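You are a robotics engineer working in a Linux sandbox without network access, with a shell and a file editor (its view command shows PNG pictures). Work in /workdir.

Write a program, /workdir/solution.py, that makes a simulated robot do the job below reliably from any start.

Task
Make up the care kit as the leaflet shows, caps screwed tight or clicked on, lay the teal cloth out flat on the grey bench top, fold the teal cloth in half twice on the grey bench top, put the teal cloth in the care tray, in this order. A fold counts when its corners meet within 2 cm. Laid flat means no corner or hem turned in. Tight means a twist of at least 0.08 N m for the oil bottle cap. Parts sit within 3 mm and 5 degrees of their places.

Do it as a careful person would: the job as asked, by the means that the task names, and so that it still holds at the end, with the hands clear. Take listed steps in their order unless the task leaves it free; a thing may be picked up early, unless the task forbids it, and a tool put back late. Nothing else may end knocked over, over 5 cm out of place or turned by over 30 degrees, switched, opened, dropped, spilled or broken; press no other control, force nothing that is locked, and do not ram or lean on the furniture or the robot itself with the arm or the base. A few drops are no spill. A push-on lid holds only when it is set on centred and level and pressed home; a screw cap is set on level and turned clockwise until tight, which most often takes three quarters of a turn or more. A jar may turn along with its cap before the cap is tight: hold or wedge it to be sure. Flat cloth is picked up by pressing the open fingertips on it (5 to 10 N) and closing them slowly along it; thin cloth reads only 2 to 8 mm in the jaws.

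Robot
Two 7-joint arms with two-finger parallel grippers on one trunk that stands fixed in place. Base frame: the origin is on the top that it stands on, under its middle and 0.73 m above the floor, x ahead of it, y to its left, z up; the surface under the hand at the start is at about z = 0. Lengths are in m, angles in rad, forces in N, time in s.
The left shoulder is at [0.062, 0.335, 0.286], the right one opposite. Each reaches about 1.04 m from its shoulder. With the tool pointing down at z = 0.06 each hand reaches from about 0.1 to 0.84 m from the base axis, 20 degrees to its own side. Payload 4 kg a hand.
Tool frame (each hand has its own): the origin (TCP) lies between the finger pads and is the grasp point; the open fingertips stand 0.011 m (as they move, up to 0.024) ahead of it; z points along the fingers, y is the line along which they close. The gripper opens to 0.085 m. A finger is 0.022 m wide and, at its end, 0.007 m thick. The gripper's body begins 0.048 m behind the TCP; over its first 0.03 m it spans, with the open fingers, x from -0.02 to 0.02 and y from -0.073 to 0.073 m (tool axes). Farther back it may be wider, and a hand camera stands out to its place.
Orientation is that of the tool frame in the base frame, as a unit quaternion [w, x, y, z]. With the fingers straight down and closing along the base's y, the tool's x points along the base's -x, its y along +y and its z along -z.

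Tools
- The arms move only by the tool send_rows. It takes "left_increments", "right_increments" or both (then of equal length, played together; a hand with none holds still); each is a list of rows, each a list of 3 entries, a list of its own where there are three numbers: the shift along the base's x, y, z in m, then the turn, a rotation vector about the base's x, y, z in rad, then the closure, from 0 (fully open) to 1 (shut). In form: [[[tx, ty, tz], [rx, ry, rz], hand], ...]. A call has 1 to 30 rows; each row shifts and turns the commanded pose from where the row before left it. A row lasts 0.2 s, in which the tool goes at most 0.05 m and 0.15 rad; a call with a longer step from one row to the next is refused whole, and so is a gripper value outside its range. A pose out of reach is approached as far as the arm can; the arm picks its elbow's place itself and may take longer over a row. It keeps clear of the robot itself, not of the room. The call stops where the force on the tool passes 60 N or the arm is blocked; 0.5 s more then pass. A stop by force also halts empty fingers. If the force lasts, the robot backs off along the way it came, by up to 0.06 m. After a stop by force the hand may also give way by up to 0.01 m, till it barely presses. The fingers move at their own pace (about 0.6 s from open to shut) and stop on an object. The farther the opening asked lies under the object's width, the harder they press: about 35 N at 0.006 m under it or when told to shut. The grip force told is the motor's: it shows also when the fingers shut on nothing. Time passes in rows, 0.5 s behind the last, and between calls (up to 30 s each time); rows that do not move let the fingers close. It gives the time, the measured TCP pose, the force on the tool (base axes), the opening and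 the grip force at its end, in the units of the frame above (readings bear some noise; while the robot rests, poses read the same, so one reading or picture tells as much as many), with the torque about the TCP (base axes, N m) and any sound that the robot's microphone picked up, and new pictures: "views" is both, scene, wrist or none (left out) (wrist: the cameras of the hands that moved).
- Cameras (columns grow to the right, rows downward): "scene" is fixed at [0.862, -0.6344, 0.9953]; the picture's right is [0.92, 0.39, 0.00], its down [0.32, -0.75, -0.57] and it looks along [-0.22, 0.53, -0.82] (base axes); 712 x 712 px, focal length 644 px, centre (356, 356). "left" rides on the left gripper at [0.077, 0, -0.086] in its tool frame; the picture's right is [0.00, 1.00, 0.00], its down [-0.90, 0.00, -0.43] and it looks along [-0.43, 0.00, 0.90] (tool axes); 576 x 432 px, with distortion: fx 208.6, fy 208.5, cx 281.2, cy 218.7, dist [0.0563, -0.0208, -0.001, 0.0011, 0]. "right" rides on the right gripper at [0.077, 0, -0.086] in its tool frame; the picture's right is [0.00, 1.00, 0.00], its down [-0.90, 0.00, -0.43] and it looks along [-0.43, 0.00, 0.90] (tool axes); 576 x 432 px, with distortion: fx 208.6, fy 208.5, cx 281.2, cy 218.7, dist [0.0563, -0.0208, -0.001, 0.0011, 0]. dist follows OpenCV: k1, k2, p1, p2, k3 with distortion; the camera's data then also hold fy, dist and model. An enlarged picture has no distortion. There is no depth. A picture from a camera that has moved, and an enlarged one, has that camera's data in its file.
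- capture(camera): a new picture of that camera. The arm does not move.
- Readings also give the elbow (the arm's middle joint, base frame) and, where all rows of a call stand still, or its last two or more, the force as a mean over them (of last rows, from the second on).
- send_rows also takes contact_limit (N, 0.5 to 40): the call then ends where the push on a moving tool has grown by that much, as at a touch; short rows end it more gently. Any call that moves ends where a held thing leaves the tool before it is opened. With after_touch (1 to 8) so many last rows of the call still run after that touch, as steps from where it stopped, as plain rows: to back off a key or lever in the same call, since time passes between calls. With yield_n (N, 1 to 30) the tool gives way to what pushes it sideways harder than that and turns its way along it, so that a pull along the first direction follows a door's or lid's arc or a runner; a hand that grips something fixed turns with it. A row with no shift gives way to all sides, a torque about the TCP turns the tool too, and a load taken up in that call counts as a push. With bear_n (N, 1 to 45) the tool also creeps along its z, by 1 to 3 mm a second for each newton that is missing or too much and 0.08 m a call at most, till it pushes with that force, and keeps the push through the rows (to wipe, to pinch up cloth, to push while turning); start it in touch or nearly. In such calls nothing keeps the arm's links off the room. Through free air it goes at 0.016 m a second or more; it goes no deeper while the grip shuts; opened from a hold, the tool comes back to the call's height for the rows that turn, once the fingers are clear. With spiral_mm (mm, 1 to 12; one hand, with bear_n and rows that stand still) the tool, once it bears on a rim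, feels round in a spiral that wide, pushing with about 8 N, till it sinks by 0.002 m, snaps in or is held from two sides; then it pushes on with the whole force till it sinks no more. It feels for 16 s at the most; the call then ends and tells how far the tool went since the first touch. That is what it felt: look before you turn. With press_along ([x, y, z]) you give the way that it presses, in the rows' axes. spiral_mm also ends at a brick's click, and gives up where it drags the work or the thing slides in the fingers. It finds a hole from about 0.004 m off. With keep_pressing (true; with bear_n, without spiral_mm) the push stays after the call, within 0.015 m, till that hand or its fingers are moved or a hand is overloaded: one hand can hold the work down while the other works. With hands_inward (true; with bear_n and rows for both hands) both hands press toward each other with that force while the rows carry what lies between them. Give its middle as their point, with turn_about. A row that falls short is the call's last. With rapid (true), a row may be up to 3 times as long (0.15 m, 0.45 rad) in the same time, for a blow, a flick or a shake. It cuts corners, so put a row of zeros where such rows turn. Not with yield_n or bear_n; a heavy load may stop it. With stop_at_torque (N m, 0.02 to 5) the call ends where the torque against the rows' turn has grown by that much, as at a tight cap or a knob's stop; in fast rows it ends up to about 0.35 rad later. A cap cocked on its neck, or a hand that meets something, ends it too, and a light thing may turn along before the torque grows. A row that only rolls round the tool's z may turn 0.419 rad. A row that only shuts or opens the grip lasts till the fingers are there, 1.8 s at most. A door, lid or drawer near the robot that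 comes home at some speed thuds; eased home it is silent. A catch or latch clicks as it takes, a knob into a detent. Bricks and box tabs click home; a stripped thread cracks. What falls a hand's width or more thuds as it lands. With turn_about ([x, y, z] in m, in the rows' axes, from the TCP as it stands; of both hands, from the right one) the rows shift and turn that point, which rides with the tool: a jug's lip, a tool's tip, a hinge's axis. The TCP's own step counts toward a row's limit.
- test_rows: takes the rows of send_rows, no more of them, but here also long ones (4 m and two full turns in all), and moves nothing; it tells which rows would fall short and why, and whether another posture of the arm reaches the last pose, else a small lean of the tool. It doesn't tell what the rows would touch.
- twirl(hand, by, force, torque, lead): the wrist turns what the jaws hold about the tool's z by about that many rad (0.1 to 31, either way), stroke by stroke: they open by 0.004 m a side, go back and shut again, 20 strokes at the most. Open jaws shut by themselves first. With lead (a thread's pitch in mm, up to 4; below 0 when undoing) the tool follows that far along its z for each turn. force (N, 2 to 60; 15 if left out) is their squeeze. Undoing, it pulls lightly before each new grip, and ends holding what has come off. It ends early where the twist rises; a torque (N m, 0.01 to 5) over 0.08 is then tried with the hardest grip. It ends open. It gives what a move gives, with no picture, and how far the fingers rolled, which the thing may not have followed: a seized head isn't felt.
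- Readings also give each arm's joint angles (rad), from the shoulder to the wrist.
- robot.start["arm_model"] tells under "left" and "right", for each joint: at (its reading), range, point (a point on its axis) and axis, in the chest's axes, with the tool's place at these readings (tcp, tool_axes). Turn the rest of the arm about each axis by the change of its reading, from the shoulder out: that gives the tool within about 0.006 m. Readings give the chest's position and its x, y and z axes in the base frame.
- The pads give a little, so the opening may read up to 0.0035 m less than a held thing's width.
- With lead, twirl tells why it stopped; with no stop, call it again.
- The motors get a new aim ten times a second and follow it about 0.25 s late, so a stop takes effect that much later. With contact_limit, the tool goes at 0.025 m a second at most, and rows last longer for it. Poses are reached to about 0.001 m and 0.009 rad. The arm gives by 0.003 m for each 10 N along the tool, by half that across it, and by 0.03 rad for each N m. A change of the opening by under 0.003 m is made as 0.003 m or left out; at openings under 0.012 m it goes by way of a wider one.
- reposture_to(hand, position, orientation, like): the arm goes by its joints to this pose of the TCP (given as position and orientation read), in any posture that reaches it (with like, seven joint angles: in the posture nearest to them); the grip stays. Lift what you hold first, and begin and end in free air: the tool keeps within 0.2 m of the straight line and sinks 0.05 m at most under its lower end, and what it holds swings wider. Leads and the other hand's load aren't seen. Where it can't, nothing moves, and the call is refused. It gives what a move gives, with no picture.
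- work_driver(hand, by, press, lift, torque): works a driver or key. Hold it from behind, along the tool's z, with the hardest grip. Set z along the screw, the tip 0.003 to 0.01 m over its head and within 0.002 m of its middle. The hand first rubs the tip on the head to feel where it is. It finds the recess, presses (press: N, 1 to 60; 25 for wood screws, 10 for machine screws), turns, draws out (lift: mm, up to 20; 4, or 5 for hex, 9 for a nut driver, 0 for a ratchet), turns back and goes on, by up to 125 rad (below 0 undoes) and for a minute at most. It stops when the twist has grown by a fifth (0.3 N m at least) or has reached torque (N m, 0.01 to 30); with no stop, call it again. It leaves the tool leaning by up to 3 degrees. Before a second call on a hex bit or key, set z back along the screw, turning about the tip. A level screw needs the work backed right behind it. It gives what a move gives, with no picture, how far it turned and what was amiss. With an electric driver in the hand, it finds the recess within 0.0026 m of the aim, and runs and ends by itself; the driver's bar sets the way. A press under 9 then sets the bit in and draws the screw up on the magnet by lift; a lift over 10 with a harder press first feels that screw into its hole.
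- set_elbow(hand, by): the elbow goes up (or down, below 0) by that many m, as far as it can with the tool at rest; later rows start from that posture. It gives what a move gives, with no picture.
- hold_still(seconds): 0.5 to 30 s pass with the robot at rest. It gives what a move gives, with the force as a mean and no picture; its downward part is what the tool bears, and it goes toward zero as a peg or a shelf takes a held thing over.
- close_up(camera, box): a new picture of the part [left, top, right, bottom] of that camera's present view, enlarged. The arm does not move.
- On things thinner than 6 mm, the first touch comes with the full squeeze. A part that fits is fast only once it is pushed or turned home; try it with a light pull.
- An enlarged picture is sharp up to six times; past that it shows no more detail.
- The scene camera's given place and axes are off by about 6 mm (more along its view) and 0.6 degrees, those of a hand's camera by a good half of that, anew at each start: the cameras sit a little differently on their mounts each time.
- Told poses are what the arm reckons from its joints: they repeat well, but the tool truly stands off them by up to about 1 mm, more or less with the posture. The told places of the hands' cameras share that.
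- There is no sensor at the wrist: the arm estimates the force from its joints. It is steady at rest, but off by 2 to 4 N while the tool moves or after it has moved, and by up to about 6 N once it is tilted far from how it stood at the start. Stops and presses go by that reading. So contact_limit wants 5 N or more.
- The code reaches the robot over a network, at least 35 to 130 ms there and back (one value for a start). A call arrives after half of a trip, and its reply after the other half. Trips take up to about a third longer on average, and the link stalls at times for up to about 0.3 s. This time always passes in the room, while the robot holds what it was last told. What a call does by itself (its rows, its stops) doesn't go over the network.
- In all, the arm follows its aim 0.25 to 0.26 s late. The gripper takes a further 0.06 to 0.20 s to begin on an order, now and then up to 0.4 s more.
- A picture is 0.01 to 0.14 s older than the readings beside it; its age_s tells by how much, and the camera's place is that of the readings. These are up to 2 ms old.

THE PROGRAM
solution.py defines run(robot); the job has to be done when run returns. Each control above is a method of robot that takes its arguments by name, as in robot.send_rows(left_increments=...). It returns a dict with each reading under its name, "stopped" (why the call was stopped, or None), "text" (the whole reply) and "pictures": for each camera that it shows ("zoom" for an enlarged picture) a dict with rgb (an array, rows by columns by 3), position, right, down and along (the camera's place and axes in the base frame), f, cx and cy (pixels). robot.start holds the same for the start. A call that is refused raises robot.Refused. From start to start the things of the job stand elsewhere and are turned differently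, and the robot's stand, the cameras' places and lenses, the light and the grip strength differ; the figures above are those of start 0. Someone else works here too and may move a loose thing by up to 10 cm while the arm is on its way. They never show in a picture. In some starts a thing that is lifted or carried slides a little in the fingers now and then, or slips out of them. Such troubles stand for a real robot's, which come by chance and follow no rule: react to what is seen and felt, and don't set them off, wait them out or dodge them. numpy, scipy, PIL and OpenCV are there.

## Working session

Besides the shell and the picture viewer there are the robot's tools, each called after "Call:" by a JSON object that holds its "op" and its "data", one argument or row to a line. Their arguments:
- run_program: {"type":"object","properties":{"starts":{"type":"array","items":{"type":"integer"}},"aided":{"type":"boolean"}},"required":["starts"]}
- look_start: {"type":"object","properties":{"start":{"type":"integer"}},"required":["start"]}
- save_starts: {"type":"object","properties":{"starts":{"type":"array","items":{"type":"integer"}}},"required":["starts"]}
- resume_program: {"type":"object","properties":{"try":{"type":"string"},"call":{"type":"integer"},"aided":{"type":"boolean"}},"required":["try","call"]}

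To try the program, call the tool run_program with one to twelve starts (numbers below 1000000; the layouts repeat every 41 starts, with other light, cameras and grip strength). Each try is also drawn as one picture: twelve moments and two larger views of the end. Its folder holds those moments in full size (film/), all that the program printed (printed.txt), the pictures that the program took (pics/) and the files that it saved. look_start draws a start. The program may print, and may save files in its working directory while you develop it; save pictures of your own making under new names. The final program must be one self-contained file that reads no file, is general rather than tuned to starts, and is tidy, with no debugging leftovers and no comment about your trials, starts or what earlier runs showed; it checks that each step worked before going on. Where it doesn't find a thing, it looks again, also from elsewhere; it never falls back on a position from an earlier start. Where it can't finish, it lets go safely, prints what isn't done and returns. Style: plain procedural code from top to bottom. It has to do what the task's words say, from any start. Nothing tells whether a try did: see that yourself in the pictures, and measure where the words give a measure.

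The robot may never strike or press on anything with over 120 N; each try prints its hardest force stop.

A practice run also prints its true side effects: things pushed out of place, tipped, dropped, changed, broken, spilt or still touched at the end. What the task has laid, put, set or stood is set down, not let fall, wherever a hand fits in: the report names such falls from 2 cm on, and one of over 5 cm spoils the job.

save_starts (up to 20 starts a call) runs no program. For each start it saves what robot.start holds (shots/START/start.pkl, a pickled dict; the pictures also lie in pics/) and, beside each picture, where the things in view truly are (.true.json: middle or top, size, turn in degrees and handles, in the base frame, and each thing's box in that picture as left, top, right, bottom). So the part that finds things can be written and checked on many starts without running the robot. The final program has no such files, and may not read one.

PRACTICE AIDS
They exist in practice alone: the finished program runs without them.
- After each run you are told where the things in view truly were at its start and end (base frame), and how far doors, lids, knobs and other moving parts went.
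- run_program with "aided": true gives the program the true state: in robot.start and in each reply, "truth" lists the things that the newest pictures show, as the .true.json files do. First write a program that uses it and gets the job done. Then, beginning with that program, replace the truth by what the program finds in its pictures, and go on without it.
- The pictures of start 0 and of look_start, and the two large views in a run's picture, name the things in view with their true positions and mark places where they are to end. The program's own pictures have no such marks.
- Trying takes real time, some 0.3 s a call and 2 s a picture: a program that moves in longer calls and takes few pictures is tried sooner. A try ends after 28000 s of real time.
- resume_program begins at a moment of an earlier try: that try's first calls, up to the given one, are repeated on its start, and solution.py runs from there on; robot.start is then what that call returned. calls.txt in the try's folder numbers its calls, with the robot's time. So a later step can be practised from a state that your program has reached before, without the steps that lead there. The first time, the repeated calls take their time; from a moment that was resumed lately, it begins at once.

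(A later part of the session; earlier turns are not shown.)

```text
truly, at the start (base frame, m): care tray middle [0.519, 0.3, 0.015], turned 91.0 degrees; beeswax tin middle [0.648, 0.461, 0.028], turned 92.0 degrees; wood soap bottle middle [0.44, 0.522, 0.054], turned -179.0 degrees; worktop oil bottle middle [0.44, 0.461, 0.061], turned -31.0 degrees; oil bottle cap middle [0.674, 0.529, 0.017], turned 38.0 degrees; soap bottle cap middle [0.517, 0.525, 0.018], turned 75.0 degrees; beeswax tin lid middle [0.53, 0.615, 0.007], turned -102.0 degrees; teal cloth middle [0.577, 0.055, 0.018], its own corners [[0.629, -0.047, 0.001], [0.585, 0.038, 0.001], [0.471, 0.125, 0.001], [0.588, 0.037, 0.045]], 19% lying open; grey bench top top [0.34, 0.112, 0.0], turned 90.0 degrees; care tray top [0.554, 0.301, 0.006], turned 91.0 degrees; worktop care leaflet middle [0.26, 0.112, 0.133], turned 90.0 degrees; care goods board middle [0.563, 0.491, 0.004], turned 92.0 degrees; laser bracket middle [0.76, 0.723, 0.311], slid to -0.0 (shut 0.0, open 0.16); beige shorts middle [0.217, 0.555, 0.037], its own corners (two of the hem, then the upper outer ends) [[0.227, 0.606, 0.005], [0.107, 0.599, 0.005], [0.095, 0.49, 0.009], [0.244, 0.465, 0.007]], the middle of its top edge [0.14, 0.536, 0.005], 19% lying open; clothes tub middle [0.205, 0.561, 0.03], turned 180.0 degrees; laser pole crank middle [0.823, 0.78, 0.2], turned to -0.0 degrees (shut 0.0, open 2880.0)
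truly, at the end (base frame, m): care tray middle [0.523, 0.294, 0.015], turned 87.0 degrees; beeswax tin middle [0.428, 0.356, 0.026], turned 78.0 degrees; wood soap bottle middle [0.426, 0.293, 0.052], turned 37.0 degrees; worktop oil bottle middle [0.423, 0.234, 0.059], turned -92.0 degrees; oil bottle cap middle [0.423, 0.234, 0.107], turned -41.0 degrees; soap bottle cap middle [0.426, 0.293, 0.095], turned 74.0 degrees; beeswax tin lid middle [0.428, 0.356, 0.043], turned 167.0 degrees; teal cloth middle [0.505, -0.037, 0.004], its own corners [[0.431, -0.155, 0.001], [0.388, 0.123, 0.001], [0.67, 0.08, 0.001], [0.547, -0.128, 0.001]], 79% lying open; grey bench top top [0.34, 0.112, 0.0], turned 90.0 degrees; care tray top [0.558, 0.292, 0.006], turned 87.0 degrees; care goods board middle [0.563, 0.491, 0.004], turned 92.0 degrees; beige shorts middle [0.217, 0.555, 0.037], its own corners (two of the hem, then the upper outer ends) [[0.227, 0.606, 0.005], [0.107, 0.599, 0.005], [0.095, 0.49, 0.009], [0.244, 0.465, 0.007]], the middle of its top edge [0.14, 0.536, 0.005], 19% lying open; laser bracket middle [0.76, 0.723, 0.311], slid to -0.0 (shut 0.0, open 0.16); clothes tub middle [0.205, 0.561, 0.03], turned 180.0 degrees
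truly, parts that move: laser bracket slides from 0 (shut) to 160 (open) mm: -0 at the start, -0 to -0 on the way, -0 at the end; laser pole crank turns from 0 (shut) to 2880 (open) degrees: -0 at the start, -0 to -0 on the way, -0 at the end; blue quick clamp release tab slides from 0 (shut) to 4 (open) mm: -0 at the start, -0 to -0 on the way, -0 at the end
Not done: fold the cloth and put it in the tray ().

start 145: the program ran to its end; ended at 883 s after 438 calls; force stops 0; side effects: none; picture: runs/040_start145/film.png
truly, at the start (base frame, m): care tray middle [0.557, 0.306, 0.015], turned 93.0 degrees; beeswax tin middle [0.644, 0.468, 0.028], turned 90.0 degrees; wood soap bottle middle [0.56, 0.464, 0.054], turned 90.0 degrees; worktop oil bottle middle [0.447, 0.472, 0.061], turned -156.0 degrees; oil bottle cap middle [0.436, 0.549, 0.017], turned -11.0 degrees; soap bottle cap middle [0.514, 0.61, 0.01], turned 122.0 degrees; beeswax tin lid middle [0.635, 0.622, 0.007], turned -75.0 degrees; teal cloth middle [0.483, 0.005, 0.02], its own corners [[0.537, -0.096, 0.001], [0.504, -0.003, 0.001], [0.382, 0.089, 0.001], [0.527, -0.005, 0.046]], 19% lying open; grey bench top top [0.34, 0.113, 0.0], turned 90.0 degrees; care tray top [0.592, 0.308, 0.006], turned 93.0 degrees; worktop care leaflet middle [0.26, 0.112, 0.133], turned 90.0 degrees; care goods board middle [0.56, 0.5, 0.004], turned 90.0 degrees; beige shorts middle [0.217, 0.555, 0.037], its own corners (two of the hem, then the upper outer ends) [[0.226, 0.606, 0.005], [0.107, 0.599, 0.005], [0.094, 0.49, 0.009], [0.244, 0.465, 0.007]], the middle of its top edge [0.139, 0.536, 0.005], 19% lying open; laser bracket middle [0.76, 0.723, 0.311], slid to -0.0 (shut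 0.0, open 0.16); clothes tub middle [0.205, 0.561, 0.03], turned -180.0 degrees; blue quick clamp release tab middle [0.507, 0.941, 0.163], slid to -0.0 (shut 0.0, open 0.004)
truly, at the end (base frame, m): care tray middle [0.56, 0.306, 0.015], turned 93.0 degrees; beeswax tin middle [0.46, 0.359, 0.026], turned 76.0 degrees; wood soap bottle middle [0.463, 0.295, 0.052], turned 90.0 degrees; worktop oil bottle middle [0.466, 0.236, 0.059], turned 93.0 degrees; oil bottle cap middle [0.466, 0.236, 0.107], turned -4.0 degrees; soap bottle cap middle [0.463, 0.295, 0.095], turned 128.0 degrees; beeswax tin lid middle [0.46, 0.359, 0.043], turned -115.0 degrees; teal cloth middle [0.552, -0.06, 0.005], its own corners [[0.49, -0.136, 0.006], [0.491, -0.141, 0.002], [0.489, -0.127, 0.001], [0.492, -0.131, 0.001]], 26% lying open; grey bench top top [0.34, 0.113, 0.0], turned 90.0 degrees; care tray top [0.595, 0.308, 0.006], turned 93.0 degrees; care goods board middle [0.56, 0.5, 0.004], turned 90.0 degrees; beige shorts middle [0.217, 0.555, 0.037], its own corners (two of the hem, then the upper outer ends) [[0.226, 0.606, 0.005], [0.107, 0.599, 0.005], [0.094, 0.49, 0.009], [0.244, 0.465, 0.007]], the middle of its top edge [0.139, 0.536, 0.005], 19% lying open; laser bracket middle [0.76, 0.723, 0.311], slid to -0.0 (shut 0.0, open 0.16); clothes tub middle [0.205, 0.561, 0.03], turned -180.0 degrees
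truly, parts that move: laser bracket slides from 0 (shut) to 160 (open) mm: -0 at the start, -0 to -0 on the way, -0 at the end; blue quick clamp release tab slides from 0 (shut) to 4 (open) mm: -0 at the start, -0 to -0 on the way, -0 at the end; laser pole crank turns from 0 (shut) to 2880 (open) degrees: -0 at the start, -0 to -0 on the way, -0 at the end; blue quick clamp sliding jaw slides from 0 (shut) to 120 (open) mm: 70 at the start, 70 to 70 on the way, 70 at the end
Not done: fold the cloth and put it in the tray ().

start 148: the program ran to its end; ended at 1319 s after 784 calls; force stops 0; side effects: none; picture: runs/040_start148/film.png
truly, at the start (base frame, m): care tray middle [0.554, 0.339, 0.015], turned 91.0 degrees; beeswax tin middle [0.644, 0.518, 0.028], turned 90.0 degrees; wood soap bottle middle [0.56, 0.514, 0.054], turned 90.0 degrees; worktop oil bottle middle [0.476, 0.514, 0.061], turned 90.0 degrees; oil bottle cap middle [0.44, 0.577, 0.017], turned 58.0 degrees; soap bottle cap middle [0.615, 0.67, 0.01], turned 98.0 degrees; beeswax tin lid middle [0.527, 0.603, 0.015], turned 2.0 degrees; teal cloth middle [0.567, 0.066, 0.017], its own corners [[0.602, -0.056, 0.002], [0.595, 0.048, 0.001], [0.47, 0.14, 0.001], [0.519, 0.034, 0.001]], 23% lying open; grey bench top top [0.34, 0.162, 0.0], turned 90.0 degrees; care tray top [0.589, 0.339, 0.006], turned 91.0 degrees; worktop care leaflet middle [0.26, 0.162, 0.133], turned 90.0 degrees; care goods board middle [0.56, 0.55, 0.004], turned 90.0 degrees; beige shorts middle [0.217, 0.605, 0.037], its own corners (two of the hem, then the upper outer ends) [[0.227, 0.656, 0.005], [0.107, 0.649, 0.005], [0.095, 0.54, 0.009], [0.244, 0.515, 0.007]], the middle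 of its top edge [0.14, 0.586, 0.005], 19% lying open; clothes tub middle [0.205, 0.611, 0.03], turned 180.0 degrees; laser bracket middle [0.76, 0.773, 0.311], slid to -0.0 (shut 0.0, open 0.16)
truly, at the end (base frame, m): care tray middle [0.552, 0.335, 0.015], turned 91.0 degrees; beeswax tin middle [0.584, 0.34, 0.026], turned -44.0 degrees; wood soap bottle middle [0.455, 0.329, 0.052], turned 93.0 degrees; worktop oil bottle middle [0.456, 0.27, 0.059], turned 91.0 degrees; oil bottle cap middle [0.456, 0.27, 0.107], turned 62.0 degrees; soap bottle cap middle [0.455, 0.329, 0.095], turned 84.0 degrees; beeswax tin lid middle [0.527, 0.603, 0.015], turned 2.0 degrees; teal cloth middle [0.567, 0.066, 0.017], its own corners [[0.602, -0.056, 0.002], [0.595, 0.048, 0.001], [0.47, 0.14, 0.001], [0.519, 0.034, 0.001]], 23% lying open; grey bench top top [0.34, 0.162, 0.0], turned 90.0 degrees; care tray top [0.587, 0.336, 0.006], turned 91.0 degrees; care goods board middle [0.56, 0.55, 0.004], turned 90.0 degrees; beige shorts middle [0.217, 0.605, 0.037], its own corners (two of the hem, then the upper outer ends) [[0.227, 0.656, 0.005], [0.107, 0.649, 0.005], [0.095, 0.54, 0.009], [0.244, 0.515, 0.007]], the middle of its top edge [0.14, 0.586, 0.005], 19% lying open; worktop care leaflet middle [0.26, 0.162, 0.133], turned 90.0 degrees; clothes tub middle [0.205, 0.611, 0.03], turned 180.0 degrees; laser bracket middle [0.76, 0.773, 0.311], slid to -0.0 (shut 0.0, open 0.16)
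truly, parts that move: laser bracket slides from 0 (shut) to 160 (open) mm: -0 at the start, -0 to -0 on the way, -0 at the end; laser pole crank turns from 0 (shut) to 2880 (open) degrees: -0 at the start, -0 to -0 on the way, -0 at the end; blue quick clamp release tab slides from 0 (shut) to 4 (open) mm: -0 at the start, -0 to -0 on the way, -0 at the end; blue quick clamp sliding jaw slides from 0 (shut) to 120 (open) mm: 70 at the start, 70 to 70 on the way, 70 at the end
Not done: make up the kit; fold the cloth and put it in the tray (not in place: tin, tin lid).

start 151: the program ran to its end; ended at 197 s after 124 calls; force stops 0; side effects: none; picture: runs/040_start151/film.png
truly, at the start (base frame, m): care tray middle [0.551, 0.318, 0.015], turned 88.0 degrees; beeswax tin middle [0.63, 0.498, 0.028], turned -126.0 degrees; wood soap bottle middle [0.67, 0.572, 0.054], turned -144.0 degrees; worktop oil bottle middle [0.549, 0.48, 0.061], turned 180.0 degrees; oil bottle cap middle [0.432, 0.569, 0.015], turned -21.0 degrees; soap bottle cap middle [0.508, 0.67, 0.01], turned 21.0 degrees; beeswax tin lid middle [0.581, 0.669, 0.007], turned -134.0 degrees; teal cloth middle [0.466, 0.057, 0.017], its own corners [[0.505, -0.063, 0.002], [0.481, 0.052, 0.001], [0.354, 0.139, 0.012], [0.544, 0.06, 0.002]], 28% lying open; grey bench top top [0.34, 0.162, 0.0], turned 90.0 degrees; care tray top [0.586, 0.317, 0.006], turned 88.0 degrees; care goods board middle [0.56, 0.537, 0.004], turned 86.0 degrees; worktop care leaflet middle [0.26, 0.162, 0.133], turned 90.0 degrees; beige shorts middle [0.217, 0.605, 0.037], its own corners (two of the hem, then the upper outer ends) [[0.227, 0.656, 0.005], [0.107, 0.649, 0.005], [0.095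, 0.54, 0.009], [0.244, 0.515, 0.007]], the middle of its top edge [0.14, 0.586, 0.005], 19% lying open; laser bracket middle [0.76, 0.773, 0.311], slid to -0.0 (shut 0.0, open 0.16); clothes tub middle [0.205, 0.611, 0.03], turned 180.0 degrees; blue quick clamp release tab middle [0.507, 0.991, 0.163], slid to -0.0 (shut 0.0, open 0.004)
truly, at the end (base frame, m): care tray middle [0.551, 0.318, 0.015], turned 88.0 degrees; beeswax tin middle [0.457, 0.379, 0.026], turned 91.0 degrees; wood soap bottle middle [0.454, 0.317, 0.052], turned 87.0 degrees; worktop oil bottle middle [0.452, 0.257, 0.059], turned 88.0 degrees; oil bottle cap middle [0.382, 0.529, 0.009], turned -140.0 degrees; soap bottle cap middle [0.508, 0.67, 0.01], turned 21.0 degrees; beeswax tin lid middle [0.581, 0.669, 0.007], turned -134.0 degrees; teal cloth middle [0.466, 0.057, 0.017], its own corners [[0.505, -0.063, 0.002], [0.481, 0.052, 0.001], [0.354, 0.139, 0.012], [0.544, 0.06, 0.002]], 28% lying open; grey bench top top [0.34, 0.162, 0.0], turned 90.0 degrees; care tray top [0.586, 0.317, 0.006], turned 88.0 degrees; care goods board middle [0.56, 0.537, 0.004], turned 86.0 degrees; beige shorts middle [0.217, 0.605, 0.037], its own corners (two of the hem, then the upper outer ends) [[0.227, 0.656, 0.005], [0.107, 0.649, 0.005], [0.095, 0.54, 0.009], [0.244, 0.515, 0.007]], the middle of its top edge [0.14, 0.586, 0.005], 19% lying open; worktop care leaflet middle [0.26, 0.162, 0.133], turned 90.0 degrees; clothes tub middle [0.205, 0.611, 0.03], turned 180.0 degrees; laser bracket middle [0.76, 0.773, 0.311], slid to -0.0 (shut 0.0, open 0.16)
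truly, parts that move: laser bracket slides from 0 (shut) to 160 (open) mm: -0 at the start, -0 to -0 on the way, -0 at the end; blue quick clamp release tab slides from 0 (shut) to 4 (open) mm: -0 at the start, -0 to -0 on the way, -0 at the end; laser pole crank turns from 0 (shut) to 2880 (open) degrees: -0 at the start, -0 to -0 on the way, -0 at the end
Not done: make up the kit; fold the cloth and put it in the tray (there is no way to take the oil bottle cap).

start 152: the program ran to its end; ended at 1069 s after 530 calls; force stops 0; side effects: none; picture: runs/040_start152/film.png
truly, at the start (base frame, m): care tray middle [0.549, 0.266, 0.015], turned 8.0 degrees; beeswax tin middle [0.676, 0.493, 0.028], turned 33.0 degrees; wood soap bottle middle [0.554, 0.451, 0.054], turned -161.0 degrees; worktop oil bottle middle [0.397, 0.517, 0.054], turned -90.0 degrees; oil bottle cap middle [0.494, 0.573, 0.014], turned -172.0 degrees; soap bottle cap middle [0.567, 0.588, 0.013], turned -1.0 degrees; beeswax tin lid middle [0.64, 0.586, 0.011], turned -61.0 degrees; teal cloth middle [0.575, 0.013, 0.018], its own corners [[0.641, -0.086, 0.001], [0.6, 0.0, 0.002], [0.46, 0.068, 0.001], [0.631, 0.043, 0.001]], 23% lying open; grey bench top top [0.34, 0.112, 0.0], turned 90.0 degrees; care tray top [0.553, 0.231, 0.006], turned 8.0 degrees; pilot drill battery release button middle [0.272, 0.941, 0.191], slid to -0.0 (shut 0.0, open 0.004); worktop care leaflet middle [0.26, 0.112, 0.133], turned 90.0 degrees; pilot drill middle [0.269, 1.009, 0.288], turned 2.0 degrees; blue quick clamp middle [0.495, 0.934, 0.163], turned 90.0 degrees; pilot drill battery middle [0.27, 1.0, 0.176], turned 2.0 degrees; cabinet screwdriver battery middle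 [0.14, 0.99, 0.176], turned 0.0 degrees
truly, at the end (base frame, m): care tray middle [0.549, 0.266, 0.015], turned 8.0 degrees; beeswax tin middle [0.593, 0.37, 0.026], turned 7.0 degrees; wood soap bottle middle [0.53, 0.362, 0.052], turned 48.0 degrees; worktop oil bottle middle [0.471, 0.354, 0.059], turned -171.0 degrees; oil bottle cap middle [0.471, 0.354, 0.107], turned 113.0 degrees; soap bottle cap middle [0.53, 0.362, 0.095], turned 4.0 degrees; beeswax tin lid middle [0.593, 0.37, 0.043], turned -141.0 degrees; teal cloth middle [0.569, 0.221, 0.012], its own corners [[0.641, 0.169, 0.022], [0.627, 0.18, 0.029], [0.637, 0.165, 0.007], [0.637, 0.169, 0.009]], 25% lying open; grey bench top top [0.34, 0.112, 0.0], turned 90.0 degrees; care tray top [0.553, 0.232, 0.006], turned 8.0 degrees; care goods board middle [0.56, 0.5, 0.004], turned 90.0 degrees; beige shorts middle [0.217, 0.555, 0.037], its own corners (two of the hem, then the upper outer ends) [[0.226, 0.606, 0.005], [0.105, 0.599, 0.005], [0.093, 0.49, 0.009], [0.243, 0.465, 0.007]], the middle of its top edge [0.138, 0.537, 0.005], 19% lying open; laser bracket middle [0.76, 0.723, 0.311], slid to -0.0 (shut 0.0, open 0.16); clothes tub middle [0.205, 0.561, 0.03], turned -180.0 degrees
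truly, parts that move: pilot drill battery release button slides from 0 (shut) to 4 (open) mm: -0 at the start, -0 to -0 on the way, -0 at the end; blue quick clamp sliding jaw slides from 0 (shut) to 120 (open) mm: 70 at the start, 70 to 70 on the way, 70 at the end; laser bracket slides from 0 (shut) to 160 (open) mm: -0 at the start, -0 to -0 on the way, -0 at the end
Not done: fold the cloth and put it in the tray ().
```

```bash
cd /workdir && ls && wc -l src/*.py
```

```text
build.sh
clampstat.py
clear.py
corn.py
corn2.py
corn3.py
cv.py
cz.py
dec.py
dec2.py
dec3.py
dec4.py
det.py
det2.py
det3.py
exp
final.py
fl.sh
flapstat.py
foldline.py
fs.py
gapstat.py
hang.py
hs.py
inner.py
inner2.py
inner3.py
kk.py
kl.sh
kv.py
laid.py
lay.py
lay2.py
lay3.py
lg.sh
mkset.py
mm.py
mock.py
mockc.py
mockf.py
mockk.py
mv.py
pics
plans.py
pre2.py
runs
seq.py
sheet.py
shots
solution.py
src
start0
stg.py
strip.py
tmp
tools.py
ver.py
vs.py
zc.py
   297 src/a_core.py
   121 src/b_sight.py
   305 src/b_things.py
   462 src/bb_kit.py
   533 src/c_cloth.py
   361 src/d_fold.py
    24 src/e_run.py
   100 src/z_dev.py
  2203 total
```

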